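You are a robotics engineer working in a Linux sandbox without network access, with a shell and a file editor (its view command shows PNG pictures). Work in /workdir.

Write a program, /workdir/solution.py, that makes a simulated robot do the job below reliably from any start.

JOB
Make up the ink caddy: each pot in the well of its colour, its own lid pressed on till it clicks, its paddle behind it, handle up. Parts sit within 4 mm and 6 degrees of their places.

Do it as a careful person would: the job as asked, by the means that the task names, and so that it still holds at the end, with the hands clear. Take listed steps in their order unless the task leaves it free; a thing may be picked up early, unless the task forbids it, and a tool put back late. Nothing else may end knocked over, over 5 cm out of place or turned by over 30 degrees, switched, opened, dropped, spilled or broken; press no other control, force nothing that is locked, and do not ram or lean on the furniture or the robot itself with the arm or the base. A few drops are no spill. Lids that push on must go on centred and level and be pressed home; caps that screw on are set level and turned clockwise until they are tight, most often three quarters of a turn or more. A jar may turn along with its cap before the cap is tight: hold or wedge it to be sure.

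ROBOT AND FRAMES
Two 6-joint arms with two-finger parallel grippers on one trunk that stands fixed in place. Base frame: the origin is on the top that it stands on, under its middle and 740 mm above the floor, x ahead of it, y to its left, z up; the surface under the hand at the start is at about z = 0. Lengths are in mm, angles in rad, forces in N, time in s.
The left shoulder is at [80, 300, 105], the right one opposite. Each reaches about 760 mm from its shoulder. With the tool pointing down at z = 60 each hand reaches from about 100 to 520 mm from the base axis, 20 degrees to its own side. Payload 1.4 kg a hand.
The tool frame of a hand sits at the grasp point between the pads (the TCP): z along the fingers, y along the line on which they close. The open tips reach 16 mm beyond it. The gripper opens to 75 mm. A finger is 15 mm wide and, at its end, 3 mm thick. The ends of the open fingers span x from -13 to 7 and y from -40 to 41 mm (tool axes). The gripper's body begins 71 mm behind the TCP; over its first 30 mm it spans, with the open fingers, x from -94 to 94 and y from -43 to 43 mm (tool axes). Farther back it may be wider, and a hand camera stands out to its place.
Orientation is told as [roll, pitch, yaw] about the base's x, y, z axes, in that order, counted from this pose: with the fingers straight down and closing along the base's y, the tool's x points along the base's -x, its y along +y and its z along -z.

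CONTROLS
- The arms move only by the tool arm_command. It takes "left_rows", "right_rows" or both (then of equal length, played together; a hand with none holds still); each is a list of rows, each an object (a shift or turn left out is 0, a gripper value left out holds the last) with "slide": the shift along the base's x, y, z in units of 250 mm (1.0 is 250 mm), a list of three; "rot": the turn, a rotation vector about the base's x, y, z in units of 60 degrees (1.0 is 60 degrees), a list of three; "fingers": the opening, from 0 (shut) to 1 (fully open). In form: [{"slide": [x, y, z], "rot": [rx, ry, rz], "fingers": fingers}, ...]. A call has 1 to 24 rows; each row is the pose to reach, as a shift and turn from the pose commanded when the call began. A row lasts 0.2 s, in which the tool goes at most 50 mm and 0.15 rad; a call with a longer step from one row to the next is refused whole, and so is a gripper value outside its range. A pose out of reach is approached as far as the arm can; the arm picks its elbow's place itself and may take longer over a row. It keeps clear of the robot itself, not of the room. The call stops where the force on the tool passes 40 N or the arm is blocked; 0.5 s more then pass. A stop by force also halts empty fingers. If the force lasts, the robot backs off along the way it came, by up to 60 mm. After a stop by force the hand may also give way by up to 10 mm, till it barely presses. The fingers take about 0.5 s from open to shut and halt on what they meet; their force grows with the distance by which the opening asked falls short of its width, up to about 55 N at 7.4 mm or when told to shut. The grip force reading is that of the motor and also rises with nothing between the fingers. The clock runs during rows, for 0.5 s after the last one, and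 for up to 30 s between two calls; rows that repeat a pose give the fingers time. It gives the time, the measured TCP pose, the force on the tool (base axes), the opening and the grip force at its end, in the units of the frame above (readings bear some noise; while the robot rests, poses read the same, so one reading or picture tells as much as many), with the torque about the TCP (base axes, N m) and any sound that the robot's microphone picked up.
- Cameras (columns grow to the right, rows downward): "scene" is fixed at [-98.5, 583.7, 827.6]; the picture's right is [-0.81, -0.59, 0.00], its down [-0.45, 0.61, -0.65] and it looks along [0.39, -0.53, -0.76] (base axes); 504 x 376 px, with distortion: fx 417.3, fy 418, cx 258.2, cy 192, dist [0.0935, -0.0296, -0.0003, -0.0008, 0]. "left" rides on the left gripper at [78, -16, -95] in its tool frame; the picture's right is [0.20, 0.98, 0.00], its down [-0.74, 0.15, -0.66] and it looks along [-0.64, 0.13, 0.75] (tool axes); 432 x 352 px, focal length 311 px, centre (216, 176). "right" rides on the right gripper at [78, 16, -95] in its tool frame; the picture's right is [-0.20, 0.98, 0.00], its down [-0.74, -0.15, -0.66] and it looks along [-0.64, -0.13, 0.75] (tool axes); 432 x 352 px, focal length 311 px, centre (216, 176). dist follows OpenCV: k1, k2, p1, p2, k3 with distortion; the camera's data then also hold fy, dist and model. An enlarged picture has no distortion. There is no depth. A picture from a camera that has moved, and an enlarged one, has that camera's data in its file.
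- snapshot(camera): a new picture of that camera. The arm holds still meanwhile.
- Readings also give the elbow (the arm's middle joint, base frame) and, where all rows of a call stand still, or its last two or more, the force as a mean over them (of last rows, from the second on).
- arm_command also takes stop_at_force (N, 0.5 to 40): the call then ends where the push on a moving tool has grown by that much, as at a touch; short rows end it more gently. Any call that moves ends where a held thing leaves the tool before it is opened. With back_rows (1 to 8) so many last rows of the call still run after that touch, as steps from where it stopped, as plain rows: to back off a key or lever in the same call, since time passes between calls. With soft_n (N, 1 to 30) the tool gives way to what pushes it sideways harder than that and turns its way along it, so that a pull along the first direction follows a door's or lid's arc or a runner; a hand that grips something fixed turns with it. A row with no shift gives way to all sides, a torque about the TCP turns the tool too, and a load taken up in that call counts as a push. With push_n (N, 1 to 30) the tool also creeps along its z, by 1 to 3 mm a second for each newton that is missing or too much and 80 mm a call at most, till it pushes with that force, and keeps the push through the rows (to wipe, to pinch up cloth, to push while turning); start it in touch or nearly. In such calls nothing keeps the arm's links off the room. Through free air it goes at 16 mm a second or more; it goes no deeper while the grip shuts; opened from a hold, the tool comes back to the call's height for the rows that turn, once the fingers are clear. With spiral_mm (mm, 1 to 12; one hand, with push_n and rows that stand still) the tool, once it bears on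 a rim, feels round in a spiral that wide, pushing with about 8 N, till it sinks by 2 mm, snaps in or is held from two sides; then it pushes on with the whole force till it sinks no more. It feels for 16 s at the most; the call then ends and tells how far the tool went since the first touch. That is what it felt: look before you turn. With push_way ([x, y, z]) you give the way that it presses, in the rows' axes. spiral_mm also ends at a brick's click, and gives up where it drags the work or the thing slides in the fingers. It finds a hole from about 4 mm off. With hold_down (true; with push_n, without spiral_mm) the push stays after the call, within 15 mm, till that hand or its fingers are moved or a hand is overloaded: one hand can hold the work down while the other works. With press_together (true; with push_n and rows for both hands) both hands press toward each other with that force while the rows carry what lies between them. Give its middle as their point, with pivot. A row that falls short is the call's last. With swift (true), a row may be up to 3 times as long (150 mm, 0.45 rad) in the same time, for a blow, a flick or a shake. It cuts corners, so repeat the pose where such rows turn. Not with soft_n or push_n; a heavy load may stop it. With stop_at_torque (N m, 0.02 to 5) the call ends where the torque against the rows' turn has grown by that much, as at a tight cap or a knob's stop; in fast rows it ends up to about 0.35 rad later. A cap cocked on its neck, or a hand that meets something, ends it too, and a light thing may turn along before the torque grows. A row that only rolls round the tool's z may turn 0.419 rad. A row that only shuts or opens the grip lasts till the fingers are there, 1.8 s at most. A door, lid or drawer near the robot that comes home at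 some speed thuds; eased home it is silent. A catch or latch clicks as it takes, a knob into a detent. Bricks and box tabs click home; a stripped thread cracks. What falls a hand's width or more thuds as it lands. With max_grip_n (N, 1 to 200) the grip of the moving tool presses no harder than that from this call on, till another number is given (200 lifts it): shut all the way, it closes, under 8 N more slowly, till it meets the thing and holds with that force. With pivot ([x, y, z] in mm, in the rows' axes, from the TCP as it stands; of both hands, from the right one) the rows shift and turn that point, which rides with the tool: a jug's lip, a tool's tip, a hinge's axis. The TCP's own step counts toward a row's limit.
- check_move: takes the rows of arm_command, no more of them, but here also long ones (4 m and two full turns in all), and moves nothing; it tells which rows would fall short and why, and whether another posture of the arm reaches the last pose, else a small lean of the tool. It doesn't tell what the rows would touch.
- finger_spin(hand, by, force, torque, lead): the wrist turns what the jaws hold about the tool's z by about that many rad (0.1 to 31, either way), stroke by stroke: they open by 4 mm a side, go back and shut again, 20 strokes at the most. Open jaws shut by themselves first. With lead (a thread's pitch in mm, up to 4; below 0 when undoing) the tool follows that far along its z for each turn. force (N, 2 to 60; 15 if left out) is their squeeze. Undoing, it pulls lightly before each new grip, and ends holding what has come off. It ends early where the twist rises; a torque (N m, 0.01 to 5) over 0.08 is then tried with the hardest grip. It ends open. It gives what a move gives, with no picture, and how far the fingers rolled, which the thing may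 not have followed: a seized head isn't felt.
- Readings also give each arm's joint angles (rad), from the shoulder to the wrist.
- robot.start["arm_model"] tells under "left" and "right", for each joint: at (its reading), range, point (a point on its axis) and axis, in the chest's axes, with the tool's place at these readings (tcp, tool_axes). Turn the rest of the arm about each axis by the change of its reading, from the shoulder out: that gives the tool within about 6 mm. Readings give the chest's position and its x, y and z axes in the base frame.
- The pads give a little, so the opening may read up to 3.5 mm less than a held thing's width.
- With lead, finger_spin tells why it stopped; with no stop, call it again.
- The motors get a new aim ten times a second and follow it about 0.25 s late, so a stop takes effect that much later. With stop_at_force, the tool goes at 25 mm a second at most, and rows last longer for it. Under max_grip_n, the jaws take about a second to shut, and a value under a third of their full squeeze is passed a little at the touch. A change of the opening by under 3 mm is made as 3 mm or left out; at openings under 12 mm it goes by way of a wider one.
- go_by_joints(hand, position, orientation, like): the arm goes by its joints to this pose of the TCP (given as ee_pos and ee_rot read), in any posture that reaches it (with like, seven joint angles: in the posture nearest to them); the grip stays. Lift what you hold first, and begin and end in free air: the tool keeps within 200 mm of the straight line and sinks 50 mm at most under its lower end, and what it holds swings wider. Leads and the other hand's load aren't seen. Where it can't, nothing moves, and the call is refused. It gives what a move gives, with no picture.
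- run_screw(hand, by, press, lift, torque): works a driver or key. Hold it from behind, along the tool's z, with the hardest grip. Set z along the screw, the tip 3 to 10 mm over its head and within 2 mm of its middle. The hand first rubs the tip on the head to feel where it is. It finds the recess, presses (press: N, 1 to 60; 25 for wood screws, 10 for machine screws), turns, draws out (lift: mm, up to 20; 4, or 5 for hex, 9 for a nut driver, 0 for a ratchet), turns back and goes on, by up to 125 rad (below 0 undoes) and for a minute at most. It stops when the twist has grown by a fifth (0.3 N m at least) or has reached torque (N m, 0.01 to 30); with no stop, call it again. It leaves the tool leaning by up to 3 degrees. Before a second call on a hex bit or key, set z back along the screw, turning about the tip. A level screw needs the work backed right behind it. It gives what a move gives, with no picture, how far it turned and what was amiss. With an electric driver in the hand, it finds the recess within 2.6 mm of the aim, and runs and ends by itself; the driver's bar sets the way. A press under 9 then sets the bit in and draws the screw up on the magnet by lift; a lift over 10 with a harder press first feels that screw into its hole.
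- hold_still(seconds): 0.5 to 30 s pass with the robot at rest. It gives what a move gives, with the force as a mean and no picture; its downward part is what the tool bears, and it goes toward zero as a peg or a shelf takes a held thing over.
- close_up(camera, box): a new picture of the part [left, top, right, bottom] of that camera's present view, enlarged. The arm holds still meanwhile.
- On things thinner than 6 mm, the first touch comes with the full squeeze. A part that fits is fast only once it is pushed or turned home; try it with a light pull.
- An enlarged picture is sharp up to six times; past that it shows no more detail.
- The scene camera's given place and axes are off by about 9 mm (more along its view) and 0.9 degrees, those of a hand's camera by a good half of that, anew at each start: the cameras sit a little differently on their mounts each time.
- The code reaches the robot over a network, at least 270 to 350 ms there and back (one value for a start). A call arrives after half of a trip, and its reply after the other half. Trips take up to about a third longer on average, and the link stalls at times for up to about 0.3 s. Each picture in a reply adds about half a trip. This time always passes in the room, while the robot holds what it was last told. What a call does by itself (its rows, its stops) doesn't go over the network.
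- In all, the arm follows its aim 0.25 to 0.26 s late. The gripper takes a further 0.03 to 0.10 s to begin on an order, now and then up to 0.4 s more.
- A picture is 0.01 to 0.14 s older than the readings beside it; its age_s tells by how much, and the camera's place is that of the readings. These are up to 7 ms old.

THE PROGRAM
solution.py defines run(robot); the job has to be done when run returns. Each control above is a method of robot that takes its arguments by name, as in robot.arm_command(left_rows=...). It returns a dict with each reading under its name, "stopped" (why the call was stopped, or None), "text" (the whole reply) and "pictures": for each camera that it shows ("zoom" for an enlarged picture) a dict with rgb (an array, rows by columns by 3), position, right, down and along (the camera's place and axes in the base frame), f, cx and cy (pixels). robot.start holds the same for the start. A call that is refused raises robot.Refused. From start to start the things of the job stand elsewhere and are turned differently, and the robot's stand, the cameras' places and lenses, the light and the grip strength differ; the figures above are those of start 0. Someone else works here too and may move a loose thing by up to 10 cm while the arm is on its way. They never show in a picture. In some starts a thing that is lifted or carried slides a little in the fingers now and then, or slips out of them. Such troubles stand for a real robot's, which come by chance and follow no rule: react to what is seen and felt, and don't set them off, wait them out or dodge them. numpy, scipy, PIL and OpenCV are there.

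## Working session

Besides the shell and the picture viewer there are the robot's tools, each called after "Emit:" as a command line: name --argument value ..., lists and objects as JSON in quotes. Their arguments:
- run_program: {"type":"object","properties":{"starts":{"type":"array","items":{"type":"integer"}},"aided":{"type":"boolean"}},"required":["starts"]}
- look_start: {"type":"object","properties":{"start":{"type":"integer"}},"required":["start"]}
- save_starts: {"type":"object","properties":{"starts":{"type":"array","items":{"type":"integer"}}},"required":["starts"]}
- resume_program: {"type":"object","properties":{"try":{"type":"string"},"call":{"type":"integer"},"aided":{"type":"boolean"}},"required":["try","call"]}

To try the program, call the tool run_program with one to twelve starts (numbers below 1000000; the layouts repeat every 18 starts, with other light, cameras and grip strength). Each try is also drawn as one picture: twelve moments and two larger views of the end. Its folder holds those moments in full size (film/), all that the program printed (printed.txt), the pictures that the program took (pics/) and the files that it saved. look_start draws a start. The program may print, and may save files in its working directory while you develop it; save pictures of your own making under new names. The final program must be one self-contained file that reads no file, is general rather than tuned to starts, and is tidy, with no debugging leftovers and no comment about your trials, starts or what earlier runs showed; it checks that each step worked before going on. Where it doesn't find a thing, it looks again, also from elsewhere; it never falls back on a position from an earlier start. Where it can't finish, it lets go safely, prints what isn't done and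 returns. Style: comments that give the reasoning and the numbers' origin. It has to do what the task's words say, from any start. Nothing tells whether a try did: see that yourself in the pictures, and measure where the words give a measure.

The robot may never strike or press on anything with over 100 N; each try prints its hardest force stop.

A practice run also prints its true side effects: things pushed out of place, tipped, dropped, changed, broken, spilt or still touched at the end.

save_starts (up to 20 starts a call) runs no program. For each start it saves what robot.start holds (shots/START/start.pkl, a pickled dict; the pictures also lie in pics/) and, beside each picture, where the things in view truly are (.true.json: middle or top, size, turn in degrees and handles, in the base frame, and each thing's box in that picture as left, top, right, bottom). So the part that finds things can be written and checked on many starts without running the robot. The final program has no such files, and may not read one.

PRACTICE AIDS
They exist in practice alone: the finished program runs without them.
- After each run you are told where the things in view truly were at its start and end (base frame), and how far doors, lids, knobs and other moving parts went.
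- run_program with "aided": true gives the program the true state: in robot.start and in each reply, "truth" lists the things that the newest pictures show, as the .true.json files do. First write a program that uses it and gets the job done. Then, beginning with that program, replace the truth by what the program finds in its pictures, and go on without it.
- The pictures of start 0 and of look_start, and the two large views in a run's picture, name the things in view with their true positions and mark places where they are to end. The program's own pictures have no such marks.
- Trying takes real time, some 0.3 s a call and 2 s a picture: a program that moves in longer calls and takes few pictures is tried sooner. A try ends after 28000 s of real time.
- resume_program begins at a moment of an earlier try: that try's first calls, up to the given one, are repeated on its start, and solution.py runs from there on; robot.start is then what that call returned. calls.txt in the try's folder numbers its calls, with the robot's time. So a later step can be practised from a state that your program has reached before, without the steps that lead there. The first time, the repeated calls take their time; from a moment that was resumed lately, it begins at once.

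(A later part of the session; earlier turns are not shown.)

Emit:
run_program --starts '[2,6,8,9,11,14,16,23]' --aided true

```text
start 2: the program ran to its end; ended at 88 s after 47 calls; force stops 0; side effects: none; picture: runs/023_start2/film.png
truly, at the start (base frame, mm): ink caddy middle [309.0, -51.0, 25.0], turned -99.0 degrees; blue ink pot middle [366.0, 298.0, 35.0], turned -89.0 degrees; blue ink paddle middle [361.0, -416.0, 59.0], turned -90.0 degrees; yellow ink pot middle [245.0, 342.0, 35.0], turned -89.0 degrees; yellow ink paddle middle [361.0, -278.0, 59.0], turned -90.0 degrees; red ink pot middle [358.0, 385.0, 35.0], turned 88.0 degrees; red ink paddle middle [361.0, -370.0, 59.0], turned -90.0 degrees; white ink pot middle [352.0, 223.0, 35.0], turned -89.0 degrees; black ink pot middle [247.0, 252.0, 35.0], turned -89.0 degrees; black ink paddle middle [361.0, -324.0, 59.0], turned -90.0 degrees; yellow pot lid middle [280.0, -292.0, 16.0], turned -90.0 degrees; red pot lid middle [200.0, -330.0, 16.0], turned -90.0 degrees; white pot lid middle [280.0, -370.0, 16.0], turned -90.0 degrees; pot board middle [291.0, 297.0, 5.0], turned -89.0 degrees; lid board middle [275.0, -370.0, 19.0], turned -90.0 degrees; caddy leaflet middle [533.0, -49.0, 133.0], turned -89.0 degrees
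truly, at the end (base frame, mm): ink caddy middle [309.0, -51.0, 25.0], turned -99.0 degrees; blue ink pot middle [366.0, 298.0, 35.0], turned -89.0 degrees; blue ink paddle middle [361.0, -416.0, 59.0], turned -90.0 degrees; yellow ink pot middle [245.0, 342.0, 35.0], turned -89.0 degrees; yellow ink paddle middle [361.0, -278.0, 59.0], turned -90.0 degrees; red ink pot middle [358.0, 385.0, 35.0], turned 88.0 degrees; red ink paddle middle [361.0, -370.0, 59.0], turned -90.0 degrees; white ink pot middle [352.0, 223.0, 35.0], turned -89.0 degrees; white ink paddle middle [361.0, -462.0, 59.0], turned -90.0 degrees; black ink pot middle [247.0, 252.0, 35.0], turned -89.0 degrees; black ink paddle middle [361.0, -324.0, 59.0], turned -90.0 degrees; blue pot lid middle [280.0, -448.0, 16.0], turned -90.0 degrees; yellow pot lid middle [280.0, -292.0, 16.0], turned -90.0 degrees; red pot lid middle [200.0, -330.0, 16.0], turned -90.0 degrees; white pot lid middle [280.0, -370.0, 16.0], turned -90.0 degrees; black pot lid middle [200.0, -410.0, 16.0], turned -90.0 degrees

start 6: the program ran to its end; ended at 91 s after 47 calls; force stops 0; side effects: none; picture: runs/023_start6/film.png
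truly, at the start (base frame, mm): ink caddy middle [325.0, -46.0, 25.0], turned -77.0 degrees; blue ink pot middle [396.0, 281.0, 35.0], turned -96.0 degrees; blue ink paddle middle [398.0, -416.0, 59.0], turned -90.0 degrees; yellow ink pot middle [281.0, 339.0, 35.0], turned -96.0 degrees; yellow ink paddle middle [397.0, -278.0, 59.0], turned -90.0 degrees; red ink pot middle [389.0, 357.0, 35.0], turned -96.0 degrees; red ink paddle middle [398.0, -370.0, 59.0], turned -90.0 degrees; white ink pot middle [373.0, 208.0, 35.0], turned -96.0 degrees; white ink paddle middle [398.0, -462.0, 59.0], turned -90.0 degrees; black ink pot middle [271.0, 249.0, 35.0], turned -96.0 degrees; black ink paddle middle [396.0, -324.0, 59.0], turned -90.0 degrees; blue pot lid middle [317.0, -449.0, 16.0], turned -90.0 degrees; yellow pot lid middle [326.0, -288.0, 16.0], turned -25.0 degrees; red pot lid middle [236.0, -331.0, 16.0], turned -90.0 degrees; white pot lid middle [316.0, -371.0, 16.0], turned -90.0 degrees; black pot lid middle [236.0, -411.0, 16.0], turned -90.0 degrees
truly, at the end (base frame, mm): ink caddy middle [325.0, -46.0, 25.0], turned -77.0 degrees; blue ink pot middle [396.0, 281.0, 35.0], turned -96.0 degrees; blue ink paddle middle [398.0, -416.0, 59.0], turned -90.0 degrees; yellow ink pot middle [281.0, 339.0, 35.0], turned -96.0 degrees; yellow ink paddle middle [397.0, -278.0, 59.0], turned -90.0 degrees; red ink pot middle [389.0, 357.0, 35.0], turned -96.0 degrees; red ink paddle middle [398.0, -370.0, 59.0], turned -90.0 degrees; white ink pot middle [373.0, 208.0, 35.0], turned -96.0 degrees; white ink paddle middle [398.0, -462.0, 59.0], turned -90.0 degrees; black ink pot middle [271.0, 249.0, 35.0], turned -96.0 degrees; black ink paddle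 middle [396.0, -324.0, 59.0], turned -90.0 degrees; blue pot lid middle [317.0, -449.0, 16.0], turned -90.0 degrees; yellow pot lid middle [326.0, -288.0, 16.0], turned -25.0 degrees; red pot lid middle [236.0, -331.0, 16.0], turned -90.0 degrees; white pot lid middle [316.0, -371.0, 16.0], turned -90.0 degrees; black pot lid middle [236.0, -411.0, 16.0], turned -90.0 degrees

start 8: the program ran to its end; ended at 87 s after 47 calls; force stops 0; side effects: none; picture: runs/023_start8/film.png
truly, at the start (base frame, mm): ink caddy middle [328.0, 3.0, 25.0], turned -85.0 degrees; blue ink pot middle [384.0, 331.0, 35.0], turned -171.0 degrees; blue ink paddle middle [382.0, -402.0, 59.0], turned -91.0 degrees; yellow ink pot middle [282.0, 359.0, 35.0], turned -88.0 degrees; yellow ink paddle middle [384.0, -264.0, 59.0], turned -91.0 degrees; red ink pot middle [386.0, 393.0, 35.0], turned -88.0 degrees; red ink paddle middle [383.0, -356.0, 59.0], turned -91.0 degrees; white ink pot middle [391.0, 243.0, 35.0], turned -88.0 degrees; white ink paddle middle [381.0, -448.0, 59.0], turned -91.0 degrees; black ink pot middle [285.0, 269.0, 35.0], turned -88.0 degrees; black ink paddle middle [384.0, -310.0, 59.0], turned -91.0 degrees; blue pot lid middle [300.0, -433.0, 16.0], turned -91.0 degrees; yellow pot lid middle [304.0, -277.0, 16.0], turned -91.0 degrees; red pot lid middle [209.0, -316.0, 16.0], turned -118.0 degrees; white pot lid middle [302.0, -355.0, 16.0], turned -91.0 degrees; black pot lid middle [221.0, -393.0, 16.0], turned -91.0 degrees
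truly, at the end (base frame, mm): ink caddy middle [328.0, 3.0, 25.0], turned -85.0 degrees; blue ink pot middle [384.0, 331.0, 35.0], turned -171.0 degrees; blue ink paddle middle [382.0, -402.0, 59.0], turned -91.0 degrees; yellow ink pot middle [282.0, 359.0, 35.0], turned -88.0 degrees; yellow ink paddle middle [384.0, -264.0, 59.0], turned -91.0 degrees; red ink pot middle [386.0, 393.0, 35.0], turned -88.0 degrees; red ink paddle middle [383.0, -356.0, 59.0], turned -91.0 degrees; white ink pot middle [391.0, 243.0, 35.0], turned -88.0 degrees; white ink paddle middle [381.0, -448.0, 59.0], turned -91.0 degrees; black ink pot middle [285.0, 269.0, 35.0], turned -88.0 degrees; black ink paddle middle [384.0, -310.0, 59.0], turned -91.0 degrees; blue pot lid middle [300.0, -433.0, 16.0], turned -91.0 degrees; yellow pot lid middle [304.0, -277.0, 16.0], turned -91.0 degrees; red pot lid middle [209.0, -316.0, 16.0], turned -118.0 degrees; white pot lid middle [302.0, -355.0, 16.0], turned -91.0 degrees; black pot lid middle [221.0, -393.0, 16.0], turned -91.0 degrees

start 9: the program ran to its end; ended at 115 s after 63 calls; force stops 0; side effects: none; picture: runs/023_start9/film.png
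truly, at the start (base frame, mm): ink caddy middle [348.0, -46.0, 25.0], turned -92.0 degrees; blue ink pot middle [358.0, 295.0, 35.0], turned -91.0 degrees; blue ink paddle middle [350.0, -434.0, 59.0], turned -90.0 degrees; yellow ink pot middle [239.0, 336.0, 35.0], turned -160.0 degrees; yellow ink paddle middle [349.0, -296.0, 59.0], turned -90.0 degrees; red ink pot middle [358.0, 357.0, 35.0], turned -94.0 degrees; red ink paddle middle [350.0, -388.0, 59.0], turned -90.0 degrees; white ink paddle middle [350.0, -480.0, 59.0], turned -90.0 degrees; black ink pot middle [246.0, 244.0, 35.0], turned -94.0 degrees; black ink paddle middle [350.0, -342.0, 59.0], turned -90.0 degrees; blue pot lid middle [269.0, -467.0, 16.0], turned -90.0 degrees; yellow pot lid middle [268.0, -311.0, 16.0], turned -90.0 degrees; red pot lid middle [188.0, -349.0, 16.0], turned -90.0 degrees; white pot lid middle [282.0, -395.0, 16.0], turned 66.0 degrees; black pot lid middle [189.0, -429.0, 16.0], turned -90.0 degrees; pot board middle [293.0, 286.0, 5.0], turned -94.0 degrees
truly, at the end (base frame, mm): ink caddy middle [267.0, -38.0, 25.0], turned -96.0 degrees; blue ink pot middle [358.0, 295.0, 35.0], turned -91.0 degrees; blue ink paddle middle [350.0, -434.0, 59.0], turned -90.0 degrees; yellow ink pot middle [239.0, 336.0, 35.0], turned -160.0 degrees; yellow ink paddle middle [349.0, -296.0, 59.0], turned -90.0 degrees; red ink pot middle [358.0, 357.0, 35.0], turned -94.0 degrees; red ink paddle middle [350.0, -388.0, 59.0], turned -90.0 degrees; white ink pot middle [333.0, 207.0, 35.0], turned -148.0 degrees; white ink paddle middle [350.0, -480.0, 59.0], turned -90.0 degrees; black ink pot middle [246.0, 244.0, 35.0], turned -94.0 degrees; black ink paddle middle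 [350.0, -342.0, 59.0], turned -90.0 degrees; blue pot lid middle [269.0, -467.0, 16.0], turned -90.0 degrees; yellow pot lid middle [268.0, -311.0, 16.0], turned -90.0 degrees; red pot lid middle [188.0, -349.0, 16.0], turned -90.0 degrees; white pot lid middle [282.0, -395.0, 16.0], turned 66.0 degrees; black pot lid middle [189.0, -429.0, 16.0], turned -90.0 degrees

start 11: the program ran to its end; ended at 26 s after 13 calls; force stops 0; side effects: none; picture: runs/023_start11/film.png
truly, at the start (base frame, mm): ink caddy middle [335.0, 105.0, 25.0], turned -88.0 degrees; blue ink pot middle [404.0, 454.0, 35.0], turned -81.0 degrees; blue ink paddle middle [394.0, -289.0, 59.0], turned -91.0 degrees; yellow ink pot middle [279.0, 479.0, 35.0], turned -81.0 degrees; yellow ink paddle middle [395.0, -151.0, 59.0], turned -91.0 degrees; red ink pot middle [389.0, 522.0, 35.0], turned -7.0 degrees; red ink paddle middle [394.0, -243.0, 59.0], turned -91.0 degrees; white ink pot middle [402.0, 378.0, 35.0], turned -81.0 degrees; white ink paddle middle [393.0, -335.0, 59.0], turned -91.0 degrees; black ink pot middle [293.0, 390.0, 35.0], turned -81.0 degrees; black ink paddle middle [395.0, -197.0, 59.0], turned -91.0 degrees; blue pot lid middle [312.0, -320.0, 16.0], turned -91.0 degrees; yellow pot lid middle [314.0, -164.0, 16.0], turned -91.0 degrees; red pot lid middle [233.0, -201.0, 16.0], turned -91.0 degrees; white pot lid middle [313.0, -242.0, 16.0], turned -91.0 degrees; black pot lid middle [232.0, -281.0, 16.0], turned -91.0 degrees
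truly, at the end (base frame, mm): ink caddy middle [335.0, 105.0, 25.0], turned -88.0 degrees; blue ink pot middle [404.0, 454.0, 35.0], turned -81.0 degrees; blue ink paddle middle [394.0, -289.0, 59.0], turned -91.0 degrees; yellow ink pot middle [279.0, 479.0, 35.0], turned -81.0 degrees; yellow ink paddle middle [395.0, -151.0, 59.0], turned -91.0 degrees; red ink pot middle [389.0, 522.0, 35.0], turned -7.0 degrees; red ink paddle middle [394.0, -243.0, 59.0], turned -91.0 degrees; white ink pot middle [402.0, 378.0, 35.0], turned -81.0 degrees; white ink paddle middle [393.0, -335.0, 59.0], turned -91.0 degrees; black ink pot middle [293.0, 390.0, 35.0], turned -81.0 degrees; black ink paddle middle [395.0, -197.0, 59.0], turned -91.0 degrees; blue pot lid middle [312.0, -320.0, 16.0], turned -91.0 degrees; yellow pot lid middle [314.0, -164.0, 16.0], turned -91.0 degrees; red pot lid middle [233.0, -201.0, 16.0], turned -91.0 degrees; white pot lid middle [313.0, -242.0, 16.0], turned -91.0 degrees; black pot lid middle [232.0, -281.0, 16.0], turned -91.0 degrees

start 14: the program ran to its end; ended at 83 s after 47 calls; force stops 0; side effects: none; picture: runs/023_start14/film.png
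truly, at the start (base frame, mm): ink caddy middle [352.0, 102.0, 25.0], turned -95.0 degrees; blue ink pot middle [374.0, 481.0, 35.0], turned -75.0 degrees; blue ink paddle middle [407.0, -271.0, 59.0], turned -90.0 degrees; yellow ink pot middle [247.0, 493.0, 35.0], turned -75.0 degrees; yellow ink paddle middle [410.0, -133.0, 59.0], turned -90.0 degrees; red ink pot middle [354.0, 542.0, 35.0], turned 13.0 degrees; red ink paddle middle [411.0, -225.0, 59.0], turned -90.0 degrees; white ink pot middle [401.0, 404.0, 35.0], turned -68.0 degrees; white ink paddle middle [408.0, -318.0, 59.0], turned -90.0 degrees; black ink pot middle [271.0, 406.0, 35.0], turned -75.0 degrees; black ink paddle middle [410.0, -179.0, 59.0], turned -90.0 degrees; blue pot lid middle [327.0, -304.0, 16.0], turned -90.0 degrees; yellow pot lid middle [325.0, -147.0, 16.0], turned -90.0 degrees; red pot lid middle [246.0, -186.0, 16.0], turned -90.0 degrees; white pot lid middle [326.0, -226.0, 16.0], turned -90.0 degrees; black pot lid middle [246.0, -266.0, 16.0], turned -90.0 degrees
truly, at the end (base frame, mm): ink caddy middle [352.0, 102.0, 25.0], turned -95.0 degrees; blue ink pot middle [374.0, 481.0, 35.0], turned -75.0 degrees; blue ink paddle middle [407.0, -271.0, 59.0], turned -90.0 degrees; yellow ink pot middle [247.0, 493.0, 35.0], turned -75.0 degrees; yellow ink paddle middle [410.0, -133.0, 59.0], turned -90.0 degrees; red ink pot middle [354.0, 542.0, 35.0], turned 13.0 degrees; red ink paddle middle [411.0, -225.0, 59.0], turned -90.0 degrees; white ink pot middle [401.0, 404.0, 35.0], turned -68.0 degrees; white ink paddle middle [408.0, -318.0, 59.0], turned -90.0 degrees; black ink pot middle [271.0, 406.0, 35.0], turned -75.0 degrees; black ink paddle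 middle [410.0, -179.0, 59.0], turned -90.0 degrees; blue pot lid middle [327.0, -304.0, 16.0], turned -90.0 degrees; yellow pot lid middle [325.0, -147.0, 16.0], turned -90.0 degrees; red pot lid middle [246.0, -186.0, 16.0], turned -90.0 degrees; white pot lid middle [326.0, -226.0, 16.0], turned -90.0 degrees; black pot lid middle [246.0, -266.0, 16.0], turned -90.0 degrees

start 16: the program ran to its end; ended at 85 s after 47 calls; force stops 0; side effects: none; picture: runs/023_start16/film.png
truly, at the start (base frame, mm): ink caddy middle [375.0, -10.0, 25.0], turned -95.0 degrees; blue ink pot middle [430.0, 364.0, 35.0], turned 34.0 degrees; blue ink paddle middle [401.0, -363.0, 59.0], turned -86.0 degrees; yellow ink pot middle [292.0, 404.0, 35.0], turned -91.0 degrees; yellow ink paddle middle [391.0, -226.0, 59.0], turned -86.0 degrees; red ink pot middle [397.0, 453.0, 35.0], turned -10.0 degrees; red ink paddle middle [398.0, -318.0, 59.0], turned -86.0 degrees; white ink pot middle [396.0, 283.0, 35.0], turned -91.0 degrees; white ink paddle middle [408.0, -409.0, 59.0], turned -86.0 degrees; black ink pot middle [279.0, 317.0, 35.0], turned -159.0 degrees; black ink paddle middle [394.0, -271.0, 59.0], turned -86.0 degrees; blue pot lid middle [322.0, -401.0, 16.0], turned -86.0 degrees; yellow pot lid middle [311.0, -246.0, 16.0], turned -86.0 degrees; red pot lid middle [236.0, -270.0, 16.0], turned -56.0 degrees; white pot lid middle [317.0, -324.0, 16.0], turned -86.0 degrees; black pot lid middle [240.0, -370.0, 16.0], turned -86.0 degrees
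truly, at the end (base frame, mm): ink caddy middle [375.0, -10.0, 25.0], turned -95.0 degrees; blue ink pot middle [430.0, 364.0, 35.0], turned 34.0 degrees; blue ink paddle middle [401.0, -363.0, 59.0], turned -86.0 degrees; yellow ink paddle middle [391.0, -226.0, 59.0], turned -86.0 degrees; red ink paddle middle [398.0, -318.0, 59.0], turned -86.0 degrees; white ink pot middle [396.0, 283.0, 35.0], turned -91.0 degrees; white ink paddle middle [408.0, -409.0, 59.0], turned -86.0 degrees; black ink pot middle [279.0, 317.0, 35.0], turned -159.0 degrees; black ink paddle middle [394.0, -271.0, 59.0], turned -86.0 degrees; blue pot lid middle [322.0, -401.0, 16.0], turned -86.0 degrees; yellow pot lid middle [311.0, -246.0, 16.0], turned -86.0 degrees; red pot lid middle [236.0, -270.0, 16.0], turned -56.0 degrees; white pot lid middle [317.0, -324.0, 16.0], turned -86.0 degrees; black pot lid middle [240.0, -370.0, 16.0], turned -86.0 degrees; lid board middle [312.0, -324.0, 19.0], turned -86.0 degrees; pot board middle [337.0, 359.0, 5.0], turned -91.0 degrees

start 23: the program ran to its end; ended at 87 s after 47 calls; force stops 0; side effects: none; picture: runs/023_start23/film.png
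truly, at the start (base frame, mm): ink caddy middle [349.0, 4.0, 25.0], turned -87.0 degrees; blue ink pot middle [395.0, 319.0, 35.0], turned -93.0 degrees; blue ink paddle middle [402.0, -378.0, 59.0], turned -92.0 degrees; yellow ink pot middle [278.0, 371.0, 35.0], turned -93.0 degrees; yellow ink paddle middle [408.0, -240.0, 59.0], turned -92.0 degrees; red ink pot middle [384.0, 395.0, 35.0], turned -93.0 degrees; red ink paddle middle [404.0, -332.0, 59.0], turned -92.0 degrees; white ink pot middle [360.0, 225.0, 35.0], turned 160.0 degrees; white ink paddle middle [401.0, -424.0, 59.0], turned -92.0 degrees; black ink pot middle [289.0, 278.0, 35.0], turned 172.0 degrees; black ink paddle middle [406.0, -286.0, 59.0], turned -92.0 degrees; blue pot lid middle [320.0, -406.0, 16.0], turned -92.0 degrees; yellow pot lid middle [326.0, -250.0, 16.0], turned -92.0 degrees; red pot lid middle [245.0, -285.0, 16.0], turned -92.0 degrees; white pot lid middle [323.0, -328.0, 16.0], turned -92.0 degrees; black pot lid middle [241.0, -365.0, 16.0], turned -92.0 degrees
truly, at the end (base frame, mm): ink caddy middle [349.0, 4.0, 25.0], turned -87.0 degrees; blue ink pot middle [395.0, 319.0, 35.0], turned -93.0 degrees; blue ink paddle middle [402.0, -378.0, 59.0], turned -92.0 degrees; yellow ink paddle middle [408.0, -240.0, 59.0], turned -92.0 degrees; red ink pot middle [384.0, 395.0, 35.0], turned -93.0 degrees; red ink paddle middle [404.0, -332.0, 59.0], turned -92.0 degrees; white ink pot middle [360.0, 225.0, 35.0], turned 160.0 degrees; white ink paddle middle [401.0, -424.0, 59.0], turned -92.0 degrees; black ink pot middle [289.0, 278.0, 35.0], turned 172.0 degrees; black ink paddle middle [406.0, -286.0, 59.0], turned -92.0 degrees; blue pot lid middle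 [320.0, -406.0, 16.0], turned -92.0 degrees; yellow pot lid middle [326.0, -250.0, 16.0], turned -92.0 degrees; red pot lid middle [245.0, -285.0, 16.0], turned -92.0 degrees; white pot lid middle [323.0, -328.0, 16.0], turned -92.0 degrees; black pot lid middle [241.0, -365.0, 16.0], turned -92.0 degrees; lid board middle [318.0, -328.0, 19.0], turned -92.0 degrees
```

```bash
cd /workdir; for r in runs/023*; do echo $r; grep -v "text" $r/log.txt | cut -c1-200 | tail -8; done
```

```text
runs/023_start11
  File "solution.py", line 1240, in new
    out=old(self,*a,**k);after(self,out,*a);return out
  File "solution.py", line 959, in calibrate
    self.find_caddy(arm)
    ~~~~~~~~~~~~~~~^^^^^
  File "solution.py", line 954, in find_caddy
    raise Trouble(f"the {arm.side} camera doesn't find the caddy")
<run_path>.Trouble: the left camera doesn't find the caddy
runs/023_start14
    if abs(turn)<=30 or away==200 and abs(turn)<=50: job.overlook(arm,(arm.base+away*level(rad(turn)*arm.outward))[:2])
                                                     ~~~~~~~~~~~~^^^^^^^^^^^^^^^^^^^^^^^^^^^^^^^^^^^^^^^^^^^^^^^^^^^^^^
  File "solution.py", line 945, in overlook
    self.travel(arm, pose)
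    ~~~~~~~~~~~^^^^^^^^^^^
  File "solution.py", line 923, in travel
    raise Trouble(f"the {arm.side} hand has no clear way to {goal[:3, 3].round()}")
<run_path>.Trouble: the left hand has no clear way to [160. 419. 150.]
runs/023_start16
    if abs(turn)<=30 or away==200 and abs(turn)<=50: job.overlook(arm,(arm.base+away*level(rad(turn)*arm.outward))[:2])
                                                     ~~~~~~~~~~~~^^^^^^^^^^^^^^^^^^^^^^^^^^^^^^^^^^^^^^^^^^^^^^^^^^^^^^
  File "solution.py", line 945, in overlook
    self.travel(arm, pose)
    ~~~~~~~~~~~^^^^^^^^^^^
  File "solution.py", line 923, in travel
    raise Trouble(f"the {arm.side} hand has no clear way to {goal[:3, 3].round()}")
<run_path>.Trouble: the left hand has no clear way to [144. 400. 150.]
runs/023_start2
    if abs(turn)<=30 or away==200 and abs(turn)<=50: job.overlook(arm,(arm.base+away*level(rad(turn)*arm.outward))[:2])
                                                     ~~~~~~~~~~~~^^^^^^^^^^^^^^^^^^^^^^^^^^^^^^^^^^^^^^^^^^^^^^^^^^^^^^
  File "solution.py", line 945, in overlook
    self.travel(arm, pose)
    ~~~~~~~~~~~^^^^^^^^^^^
  File "solution.py", line 923, in travel
    raise Trouble(f"the {arm.side} hand has no clear way to {goal[:3, 3].round()}")
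<run_path>.Trouble: the left hand has no clear way to [144. 400. 150.]
runs/023_start23
    if abs(turn)<=30 or away==200 and abs(turn)<=50: job.overlook(arm,(arm.base+away*level(rad(turn)*arm.outward))[:2])
                                                     ~~~~~~~~~~~~^^^^^^^^^^^^^^^^^^^^^^^^^^^^^^^^^^^^^^^^^^^^^^^^^^^^^^
  File "solution.py", line 945, in overlook
    self.travel(arm, pose)
    ~~~~~~~~~~~^^^^^^^^^^^
  File "solution.py", line 923, in travel
    raise Trouble(f"the {arm.side} hand has no clear way to {goal[:3, 3].round()}")
<run_path>.Trouble: the left hand has no clear way to [143. 400. 150.]
runs/023_start6
    if abs(turn)<=30 or away==200 and abs(turn)<=50: job.overlook(arm,(arm.base+away*level(rad(turn)*arm.outward))[:2])
                                                     ~~~~~~~~~~~~^^^^^^^^^^^^^^^^^^^^^^^^^^^^^^^^^^^^^^^^^^^^^^^^^^^^^^
  File "solution.py", line 945, in overlook
    self.travel(arm, pose)
    ~~~~~~~~~~~^^^^^^^^^^^
  File "solution.py", line 923, in travel
    raise Trouble(f"the {arm.side} hand has no clear way to {goal[:3, 3].round()}")
<run_path>.Trouble: the left hand has no clear way to [144. 400. 150.]
runs/023_start8
    if abs(turn)<=30 or away==200 and abs(turn)<=50: job.overlook(arm,(arm.base+away*level(rad(turn)*arm.outward))[:2])
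                                                     ~~~~~~~~~~~~^^^^^^^^^^^^^^^^^^^^^^^^^^^^^^^^^^^^^^^^^^^^^^^^^^^^^^
  File "solution.py", line 945, in overlook
    self.travel(arm, pose)
    ~~~~~~~~~~~^^^^^^^^^^^
  File "solution.py", line 923, in travel
    raise Trouble(f"the {arm.side} hand has no clear way to {goal[:3, 3].round()}")
<run_path>.Trouble: the left hand has no clear way to [160. 419. 150.]
runs/023_start9
    if abs(turn)<=30 or away==200 and abs(turn)<=50: job.overlook(arm,(arm.base+away*level(rad(turn)*arm.outward))[:2])
                                                     ~~~~~~~~~~~~^^^^^^^^^^^^^^^^^^^^^^^^^^^^^^^^^^^^^^^^^^^^^^^^^^^^^^
  File "solution.py", line 945, in overlook
    self.travel(arm, pose)
    ~~~~~~~~~~~^^^^^^^^^^^
  File "solution.py", line 923, in travel
    raise Trouble(f"the {arm.side} hand has no clear way to {goal[:3, 3].round()}")
<run_path>.Trouble: the left hand has no clear way to [160. 419. 150.]
```

```bash
cd /workdir && wc -l src/*.py && cat src/a_geom.py src/b_things.py
```

```text
   90 src/a_geom.py
  242 src/b_things.py
  139 src/c_view.py
  299 src/d_arm.py
  233 src/e_cell.py
  207 src/f_job.py
 1210 total
import copy
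import itertools

import cv2
import numpy as np
from scipy.ndimage import gaussian_filter1d, maximum_filter
from scipy.optimize import least_squares
from scipy.spatial.transform import Rotation

inv, norm, rad = np.linalg.inv, np.linalg.norm, np.radians
UP = np.array([0.0, 0.0, 1.0])


class Trouble(Exception):
    """A step has not worked."""


class Lost(Trouble):
    """The thing that is being worked on has to be looked for."""


# ---------------------------------------------------------------- poses (4 x 4 matrices, mm)

def frame(place=(0, 0, 0), turn=(0, 0, 0)):
    """The pose at a place, turned by a rotation vector."""
    pose = np.eye(4)
    pose[:3, :3] = cv2.Rodrigues(np.array(turn, float))[0]
    pose[:3, 3] = place
    return pose


def from_axes(place, axes):
    """The pose at a place whose x, y and z axes are the given (rounded) rows."""
    return frame(place, Rotation.from_matrix(np.array(axes, float).T).as_rotvec())


def upright(place, yaw=0.0):
    return frame(place, (0, 0, yaw))


def tool_pose(place, heading, lean):
    """The tool pointing down, then leaning its tips toward a heading; its camera trails."""
    return upright(place, heading) @ frame(turn=(0, np.pi - lean, 0))


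def shifted(pose, shift):
    return frame(shift) @ pose


def apply(pose, points):
    return np.asarray(points, float) @ pose[:3, :3].T + pose[:3, 3]


def turn_of(pose):
    return Rotation.from_matrix(pose[:3, :3]).as_rotvec()


def yaw_of(pose):
    """The turn about the vertical, told by the y axis, which stays level in tool and things."""
    return np.arctan2(-pose[0, 1], pose[1, 1])


def tilt_of(pose):
    return np.arccos(np.clip(pose[2, 2], -1, 1))


def bearing(vector):
    return np.arctan2(vector[1], vector[0])


def level(angle):
    """The level unit vectors at these bearings."""
    return np.stack([np.cos(angle), np.sin(angle), np.zeros_like(angle)], axis=-1)


def wrap(angle, period=2 * np.pi):
    return (angle + period / 2) % period - period / 2


def ramp(value, low, high):
    return np.clip((value - low) / (high - low), 0, 1)


def between(start, goal, step):
    """Poses on the straight way after start up to goal, `step` mm or step / 300 rad apart."""
    shift, turn = goal[:3, 3] - start[:3, 3], turn_of(goal @ inv(start))
    count = int(max(norm(shift), 300 * norm(turn)) / step) + 1
    back = shifted(start, -start[:3, 3])
    return [frame(start[:3, 3] + shift * k / count, turn * k / count) @ back
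            for k in range(1, count + 1)]


# ---------------------------------------------------------------- colours

COLOURS = ("blue", "yellow", "red", "white", "black")   # as the caddy's labels run
# How the paints look to the hand cameras, as red, green and blue from 0 to 1.
TINT = {"blue": (0.10, 0.22, 0.60), "yellow": (0.78, 0.58, 0.09), "red": (0.62, 0.12, 0.12),
        "white": (0.66, 0.65, 0.61), "black": (0.09, 0.09, 0.09), "wood": (0.45, 0.28, 0.14)}
ANY, DARKER = np.zeros(3), -np.ones(3) / np.sqrt(3)


def contrast(inner, outer):
    """The way in which the colour changes across an edge from one paint into another."""
    inner, outer = np.array(TINT[inner]), np.array(TINT[outer])
    change = (inner - outer) / (inner + outer + 0.1)
    return change / (norm(change) + 1e-9)


def likeness(rgb, colour):
    """How like a colour each pixel is, from 0 to 1.

    Log ratios of the channels hardly change with shade. Wood has 0.5 to 1.1 of red over blue,
    white and black paint under 0.3; the ramps leave room for a camera's colour cast.
    """
    red, green, blue = np.log(rgb + 0.03).transpose(2, 0, 1)
    if colour == "blue":
        return ramp(blue - red, 0.3, 0.6) * ramp(blue - green, 0.15, 0.35)
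    if colour == "red":
        return ramp(red - green, 0.6, 0.85) * ramp(green - blue, 0.5, 0.3)
    if colour == "yellow":
        return ramp(green - blue, 0.7, 0.95) * ramp(red - green, 0.6, 0.45)
    brightness = green - np.median(green)
    if colour == "white":
        return ramp(np.abs(red - blue), 0.48, 0.32) * ramp(brightness, -0.5, -0.2)
    return ramp(np.abs(red - blue), 0.65, 0.45) * ramp(brightness, -0.3, -0.6)


# ---------------------------------------------------------------- edges
# Edges are four arrays with a row for each sample: its point, the direction along the edge, the
# direction into the thing, and the contrast to expect on going in.

def join(parts):
    return [np.vstack(column) for column in zip(*parts)]


def line(start, end, inward, count, change=ANY):
    start, way = np.array(start, float), np.subtract(end, start)
    points = start + np.outer((np.arange(count) + 0.5) / count, way)
    return [points] + [np.tile(v, (count, 1)) for v in (way / norm(way), inward, change)]


def hoop(radius, centre, keep=None, change=ANY, inward=None):
    """A level circle; `keep` picks samples by their outward directions."""
    out = level(np.arange(48) * np.pi / 24)
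    out = out[keep(out)] if keep else out
    return [centre + radius * out, np.cross(UP, out), -out if inward is None else 0 * out + inward,
            np.tile(change, (len(out), 1))]


def lathe(profile, eye):
    """The outline of a convex turned body whose profile, (radius, height), runs upward."""
    def faces_eye(out, low, high):
        return (high[1] - low[1]) * (out @ eye - low[0]) > (high[0] - low[0]) * (eye[2] - low[1])

    parts = []
    for below, corner, above in zip(profile, profile[1:], profile[2:]):
        parts.append(hoop(corner[0], corner[1] * UP,
                          lambda out: faces_eye(out, below, corner) != faces_eye(out, corner, above)))
    for low, high in zip(profile, profile[1:]):
        if low[0] == high[0] < norm(eye[:2]):
            for out in level(bearing(eye) + np.arccos(low[0] / norm(eye[:2])) * np.array([-1, 1])):
                parts.append(line(low[0] * out + low[1] * UP, low[0] * out + high[1] * UP, -out,
                                  int((high[1] - low[1]) / 4)))
    return join(parts)


def block(half, low, high, rounding, eye):
    """The outline of an upright box with rounded edges."""
    middle, core = (low + high) / 2 * UP, np.array([*half, (high - low) / 2]) - rounding
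    parts = []
    for axis, along in enumerate(np.eye(3)):
        for signs in itertools.product((-1, 1), repeat=2):
            corner = np.insert(signs, axis, 0) * core
            sight = eye - middle - corner
            if np.count_nonzero(sight * corner > 0) == 1:
                out = np.cross(along, sight)
                out *= np.sign(out @ corner) / norm(out)
                centre, reach = middle + corner + rounding * out, 0.9 * core[axis] * along
                parts.append(line(centre - reach, centre + reach, -out, int(3.2 * core[axis] ** 0.5)))
    return join(parts)


def ring(radius, height, degrees=range(0, 360, 45)):
    return radius * level(rad(degrees)) + height * UP


# ---------------------------------------------------------------- the things of the job
# All sizes are in mm and were measured on enlarged pictures of the parts.

class Thing:
    """A thing whose frame sits in the middle of its foot. It rides on its carrier, if it has one.

    `solids` are its bulk: upright boxes as (middle y, half x, half y, corner radius, low, high).
    `probes` are groups of points that should show a colour (True) or not; x points at the camera.
    `floor` is the height at which it stands, `sunk` how much of it a well, holder or slot hides.
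    """

    turns = False   # whether its turn about its axis can be seen
    height = 0.0

    def __init__(self, colour):
        self.colour, self.carrier, self.local, self.floor, self.sunk = colour, None, None, 0.0, -1.0

    def __str__(self):
        return f"{self.colour} {type(self).__name__.lower()}"

    @property
    def pose(self):
        return self.carrier.pose @ self.local if self.carrier else self.local

    def put(self, pose, carrier=None):
        self.carrier, self.local = carrier, inv(carrier.pose) @ pose if carrier else pose

    def edges(self, eye):
        edges = self.outline(eye)
        return [column[edges[0][:, 2] > self.sunk] for column in edges]

    def bodies(self, swell=0.0, storeys=2):
        """Points round each solid, in the thing's frame."""
        out = level(np.arange(0.5, 16) * np.pi / 8)
        return [np.vstack([np.sign(out) * (x - corner, y - corner, 0) + (corner + swell) * out
                           + (0, middle, z) for z in np.linspace(low - swell, high + swell, storeys)])
                for middle, x, y, corner, low, high in self.solids]

    def distance(self, points):
        """How far each point is from the thing; below 0 inside of it."""
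        local, least = apply(inv(self.pose), points), np.inf
        for middle, x, y, corner, low, high in self.solids:
            out = np.abs(local - (0, middle, (low + high) / 2)) - (x, y, (high - low) / 2)
            out = np.c_[norm(np.maximum(out[:, :2] + corner, 0), axis=1) - corner, out[:, 2]]
            least = np.minimum(least, norm(np.maximum(out, 0), axis=1) + np.minimum(out.max(1), 0))
        return least


class Pot(Thing):
    solids = ((0, 22.5, 22.5, 22.5, 0, 40), (0, 20.5, 20.5, 20.5, 40, 52))
    width, height, tips = 45.0, 52.0, 25.0

    def outline(self, eye):
        def near(out):
            return out @ eye > 22.5 + 0.25 * norm(eye[:2])

        body = lathe(((20.7, 0), (22.5, 1.8), (22.5, 39)), eye)
        neck = lathe(((20.5, 41), (20.5, 50.2), (18.7, 52), (0, 52)), eye)
        ink = contrast(self.colour, "white")
        parts = [body, neck, hoop(17.8, 52 * UP, change=ink)]
        if self.colour != "white":
            parts += [hoop(22.5, 20.9 * UP, near, ink, UP), hoop(22.5, 38.7 * UP, near, ink, -UP)]
        return join(parts)

    def probes(self):
        front, flanks = (-45, -15, 15, 45), (-95, 95)
        around = np.vstack([ring(29, 12, flanks), ring(29, 34, flanks), ring(28, 52, (150, 210))])
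        return [(ring(12, 51), self.colour, True),
                (np.vstack([ring(22.5, 24, front), ring(22.5, 36, front)]), self.colour, True),
                (np.vstack([ring(22.5, 15, front), ring(20.5, 47, front)]), "white", True),
                (around, self.colour, False)]


class Lid(Thing):
    solids = ((0, 25, 25, 25, 0, 14),)
    width, height, tips = 50.0, 14.0, 3.0

    def outline(self, eye):
        return lathe(((0, 0), (25, 0), (25, 12.6), (23.6, 14), (0, 14)), eye)

    def probes(self):
        return [(np.vstack([ring(8, 14), ring(20, 14)]), self.colour, True),
                (ring(31, 14, (90, 120, 150, 180, 210, 240, 270)), self.colour, False),
                (ring(31, 0, (-75, -45, -15, 15, 45, 75)), self.colour, False)]


class Paddle(Thing):
    """Its blade is the lower half, and wide along y."""

    solids = ((0, 2, 10, 0.1, 0, 50), (0, 5, 6.8, 2.8, 50, 100))
    width, height, tips, turns = 13.6, 100.0, 56.0, True

    def outline(self, eye):
        blade, handle = block((2, 10), 0, 50, 0, eye), block((5, 6.8), 51, 100, 2.8, eye)
        blade[3] = blade[3] + contrast(self.colour, "wood")
        # Where blade and handle meet, only the ends of the blade's shoulder stand out.
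        shoulder = (blade[0][:, 2] < 50) | (np.abs(blade[0][:, 1]) > 7.3)
        return join([[column[shoulder] for column in blade],
                     [column[handle[0][:, 2] > 54] for column in handle]])

    def probes(self):
        return [(np.vstack([ring(2, z, (-60, 60)) for z in (38, 46, 58, 66)]), self.colour, True),
                (np.vstack([ring(2, z, (-60, 60)) for z in (74, 82, 90, 96)]), self.colour, True),
                (np.vstack([ring(16, z, (-90, 90)) for z in (45, 60, 75, 90)]), self.colour, False),
                (ring(8, 108, (140, 180, 220)), self.colour, False)]


class Caddy(Thing):
    """Its x runs along the wells from blue to black, its y from the labels to the slotted rail."""

    solids = ((0, 165, 63, 0.1, 0, 34), (51, 165, 12, 0.1, 34, 50))
    turns = True
    PITCH, DECK, RAIL, WELL_Y, SLOT_Y, LABEL_Y = 64.0, 34.0, 50.0, -15.0, 49.0, -51.85
    WELL, SLOT = 20.0, 40.0   # their depths

    def __str__(self):
        return "caddy"

    def station(self, colour):
        return self.PITCH * (COLOURS.index(colour) - 2)

    def outline(self, eye):
        x_way, y_way = np.eye(3)[:2]
        toward = np.sign(eye[1] - self.SLOT_Y)
        parts = [line((-165, -63, 34), (165, -63, 34), y_way, 30)]
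        parts += [line((x, -63, 34), (x, 25, 34), -x * x_way / 165, 10) for x in (-165, 165)]
        parts += [line((-165, y, 50), (165, y, 50), y_way, 30) for y in (39, 63)]
        for colour in COLOURS:
            x, paint = self.station(colour), contrast(colour, "wood")
            parts.append(hoop(23.25, (x, self.WELL_Y, self.DECK), change=DARKER))
            for side in (-1, 1):
                y, end = self.LABEL_Y + 7.15 * side, x + 20.1 * side
                parts += [line((x - 18, y, 34.3), (x + 18, y, 34.3), -side * y_way, 10, paint),
                          line((end, -58, 34.3), (end, -46, 34.3), -side * x_way, 4, paint)]
                # A slot's mouth is chamfered: the dark begins at its top on the near side, and
                # at the chamfer's foot on the far side and at the ends.
                y, z = (3.75, 50) if side == toward else (3.0, 48.1)
                y, end = self.SLOT_Y + side * y, x + 11.1 * side
                parts += [line((x - 10, y, z), (x + 10, y, z), -side * y_way, 8, DARKER),
                          line((end, 48 - toward, 48.1), (end, 50 - toward, 48.1), -side * x_way, 3,
                               DARKER)]
        return join(parts)

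    def probes(self):
        spots = np.array([(x, self.LABEL_Y + y, self.DECK) for x in (-13, 0, 13) for y in (-2, 2)])
        return [(spots + (self.station(colour), 0, 0), colour, True) for colour in COLOURS[:3]]
```

```bash
cd /workdir && cat src/c_view.py
```

```text
# ---------------------------------------------------------------- pictures

class View:
    """A picture with its camera's pose, and a mask of the pixels that nothing screens."""

    def __init__(self, picture, camera):
        self.rgb = cv2.GaussianBlur(picture["rgb"].astype(np.float32) / 255, (0, 0), 0.6)
        self.focal, self.centre = picture["f"], np.array([picture["cx"], picture["cy"]])
        self.camera, self.eye = camera, camera[:3, 3]
        self.open = np.ones(self.rgb.shape[:2], np.float32)
        self.colours = {}

    def pixels(self, points):
        local = (points - self.eye) @ self.camera[:3, :3]
        return self.focal * local[..., :2] / np.maximum(local[..., 2:], 5) + self.centre

    def screened(self, bodies):
        """This view without the pixels that these convex bodies cover."""
        view = copy.copy(self)
        view.open = self.open.copy()
        for body in bodies:
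            if ((body - self.eye) @ self.camera[:3, 2]).max() > 5:
                corners = np.clip(self.pixels(body), -9000, 9000).astype(np.int32)
                cv2.fillConvexPoly(view.open, cv2.convexHull(corners), 0)
        return view

    @staticmethod
    def sample(image, pixels):
        """The image's values at an array (n, m, 2) of pixels; 0 outside of it."""
        at = (pixels - 0.5).astype(np.float32)
        return cv2.remap(image, at[..., 0], at[..., 1], cv2.INTER_LINEAR)

    def resemblance(self, thing, places, yaws):
        """How well the colours fit the thing if it stands at each place, from 0 to 1."""
        forward, left = level(yaws)[:, None], level(yaws + np.pi / 2)[:, None]
        score = np.ones(len(places))
        for points, colour, present in thing.probes():
            if colour not in self.colours:
                self.colours[colour] = likeness(self.rgb, colour).astype(np.float32)
            points = points[points[:, 2] > thing.sunk]
            pixels = self.pixels(places[:, None] + points[:, :1] * forward + points[:, 1:2] * left
                                 + points[:, 2:] * UP)
            like, seen = self.sample(self.colours[colour], pixels), self.sample(self.open, pixels)
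            # A point that is out of sight speaks neither for nor against it.
            score *= (seen * (like if present else 1 - like) + (1 - seen) * 0.5).mean(1)
        return score

    def candidates(self, thing, height, count):
        """The poses on a level at which the colours fit the thing best, from a 4 mm grid."""
        grid = np.stack(np.meshgrid(np.arange(60.0, 600, 4), np.arange(-660.0, 660, 4), [height]), -1)
        grid = grid[:, :, 0]
        found = []
        for yaw in rad(np.arange(0, 360, 6)) if isinstance(thing, Caddy) else [None]:
            mark = thing.probes()[0][0].mean(0) if yaw is None else thing.probes()[1][0].mean(0)
            inside = self.sample(self.open, self.pixels(grid + apply(upright(0, yaw or 0), mark))) > 0
            places = grid[inside]
            if len(places):
                yaws = bearing((self.eye - places).T) if yaw is None else np.full(len(places), yaw)
                score = np.zeros(inside.shape)
                score[inside] = self.resemblance(thing, places, yaws)
                peaks = ((score > 0.2) & (score == maximum_filter(score, 5)))[inside]
                found += zip(score[inside][peaks], places[peaks], yaws[peaks])
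        found.sort(key=lambda candidate: -candidate[0])
        return [upright(place, yaw) for _, place, yaw in found[:count]]

    def measure(self, edges, pose, reach):
        """Seeks each sample of a thing's edges across its projected line, `reach` pixels each way.

        Gives the pixels found, the lines' normals, and which samples are in sight and found.
        """
        points, along, inward, change = edges
        pixels = self.pixels(apply(pose, points))
        tangent = self.pixels(apply(pose, points + 0.1 * along)) - pixels
        tangent /= norm(tangent, axis=1, keepdims=True) + 1e-9
        normal = tangent[:, ::-1] * (1, -1)
        inside = self.pixels(apply(pose, points + 0.1 * inward)) - pixels
        normal *= np.sign((normal * inside).sum(1, keepdims=True))
        steps = np.arange(-reach - 2, reach + 2.01, 0.5)
        across = pixels[:, None] + steps[:, None] * normal[:, None]
        profile = np.mean([self.sample(self.rgb, across + k * tangent[:, None])
                           for k in (-1.5, -0.5, 0.5, 1.5)], axis=0)
        # The slope is taken relative to the brightness, so that it is the same in shade.
        slope = 2 * gaussian_filter1d(profile, 1.2, axis=1, order=1)
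        slope /= profile.mean(1, keepdims=True) + 0.05
        strength = np.where(change.any(1)[:, None], np.einsum("nsk,nk->ns", slope, change),
                            norm(slope, axis=2))
        clear = self.sample(self.open, across) > 0.99
        clear = clear[:, :-8] & clear[:, 8:]
        nearness = 1 - 0.6 * (steps[4:-4] / (reach + 1)) ** 2
        best = np.argmax(strength[:, 4:-4] * nearness * clear, axis=1) + 4
        before, peak, after = (strength[np.arange(len(best)), best + k] for k in (-1, 0, 1))
        vertex = np.clip((before - after) / np.minimum(before - 2 * peak + after, -1e-9) / 2, -1, 1)
        found = pixels + (steps[best] + vertex / 2)[:, None] * normal
        in_sight = clear[:, clear.shape[1] // 2]
        return found, normal, in_sight, in_sight & (peak > 0.025) & (peak >= np.maximum(before, after))


class Fit:
    """A pose fitted to a thing's edges in one or more views, sought `reach` mm round a guess.

    `spread` tells how far the pose may lie from the guess: mm along and rad about its own axes.
    `share` is the part of the edge samples in sight that were met, `count` their number, and
    `doubt` the covariance that is left of the six freedoms.
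    """

    def __init__(self, views, edges_from, guess, spread, reach=4.0):
        shift, prior = np.zeros(6), np.diag(1 / np.square(spread))
        self.pose, self.doubt = guess, inv(prior)
        for stage, narrowing in enumerate((1, 1, 0.6, 0.4, 0.25, 0, 0)):
            if stage % 3 == 0:
                models = [edges_from(apply(inv(self.pose), view.eye)) for view in views]
            found, soft, in_sight = [], [], 0
            for view, edges in zip(views, models):
                scale = view.focal / max(100, norm(view.eye - apply(self.pose, edges[0].mean(0))))
                span = max(2, round(reach * narrowing * scale))
                pixels, normal, seen, met = view.measure(edges, self.pose, span)
                found.append((view, edges[0][met], pixels[met], normal[met]))
                soft += [max(0.5, span / 4)] * met.sum()
                in_sight += seen.sum()

            def misses(change):
                pose = guess @ frame(change[:3], change[3:])
                return np.concatenate([((view.pixels(apply(pose, points)) - pixels) * normal).sum(1)
                                       for view, points, pixels, normal in found])

            slope = np.array([misses(shift + 1e-4 * e) - misses(shift) for e in np.eye(6)]).T / 1e-4
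            for _ in range(3):
                miss = misses(shift)
                # Cauchy weights. Neighbouring samples err alike, so four count as one.
                weight = 0.25 / (np.square(soft) + miss ** 2)
                self.doubt = inv(slope.T @ (slope * weight[:, None]) + prior)
                shift = shift - self.doubt @ (slope.T @ (weight * miss) + prior @ shift)
            self.pose = guess @ frame(shift[:3], shift[3:])
        self.count = int((np.abs(misses(shift)) < 1.0).sum())
        self.share = self.count / max(1, in_sight)
        self.visible = in_sight / sum(len(edges[0]) for edges in models)
        self.strain = np.abs(shift / spread).max()
```

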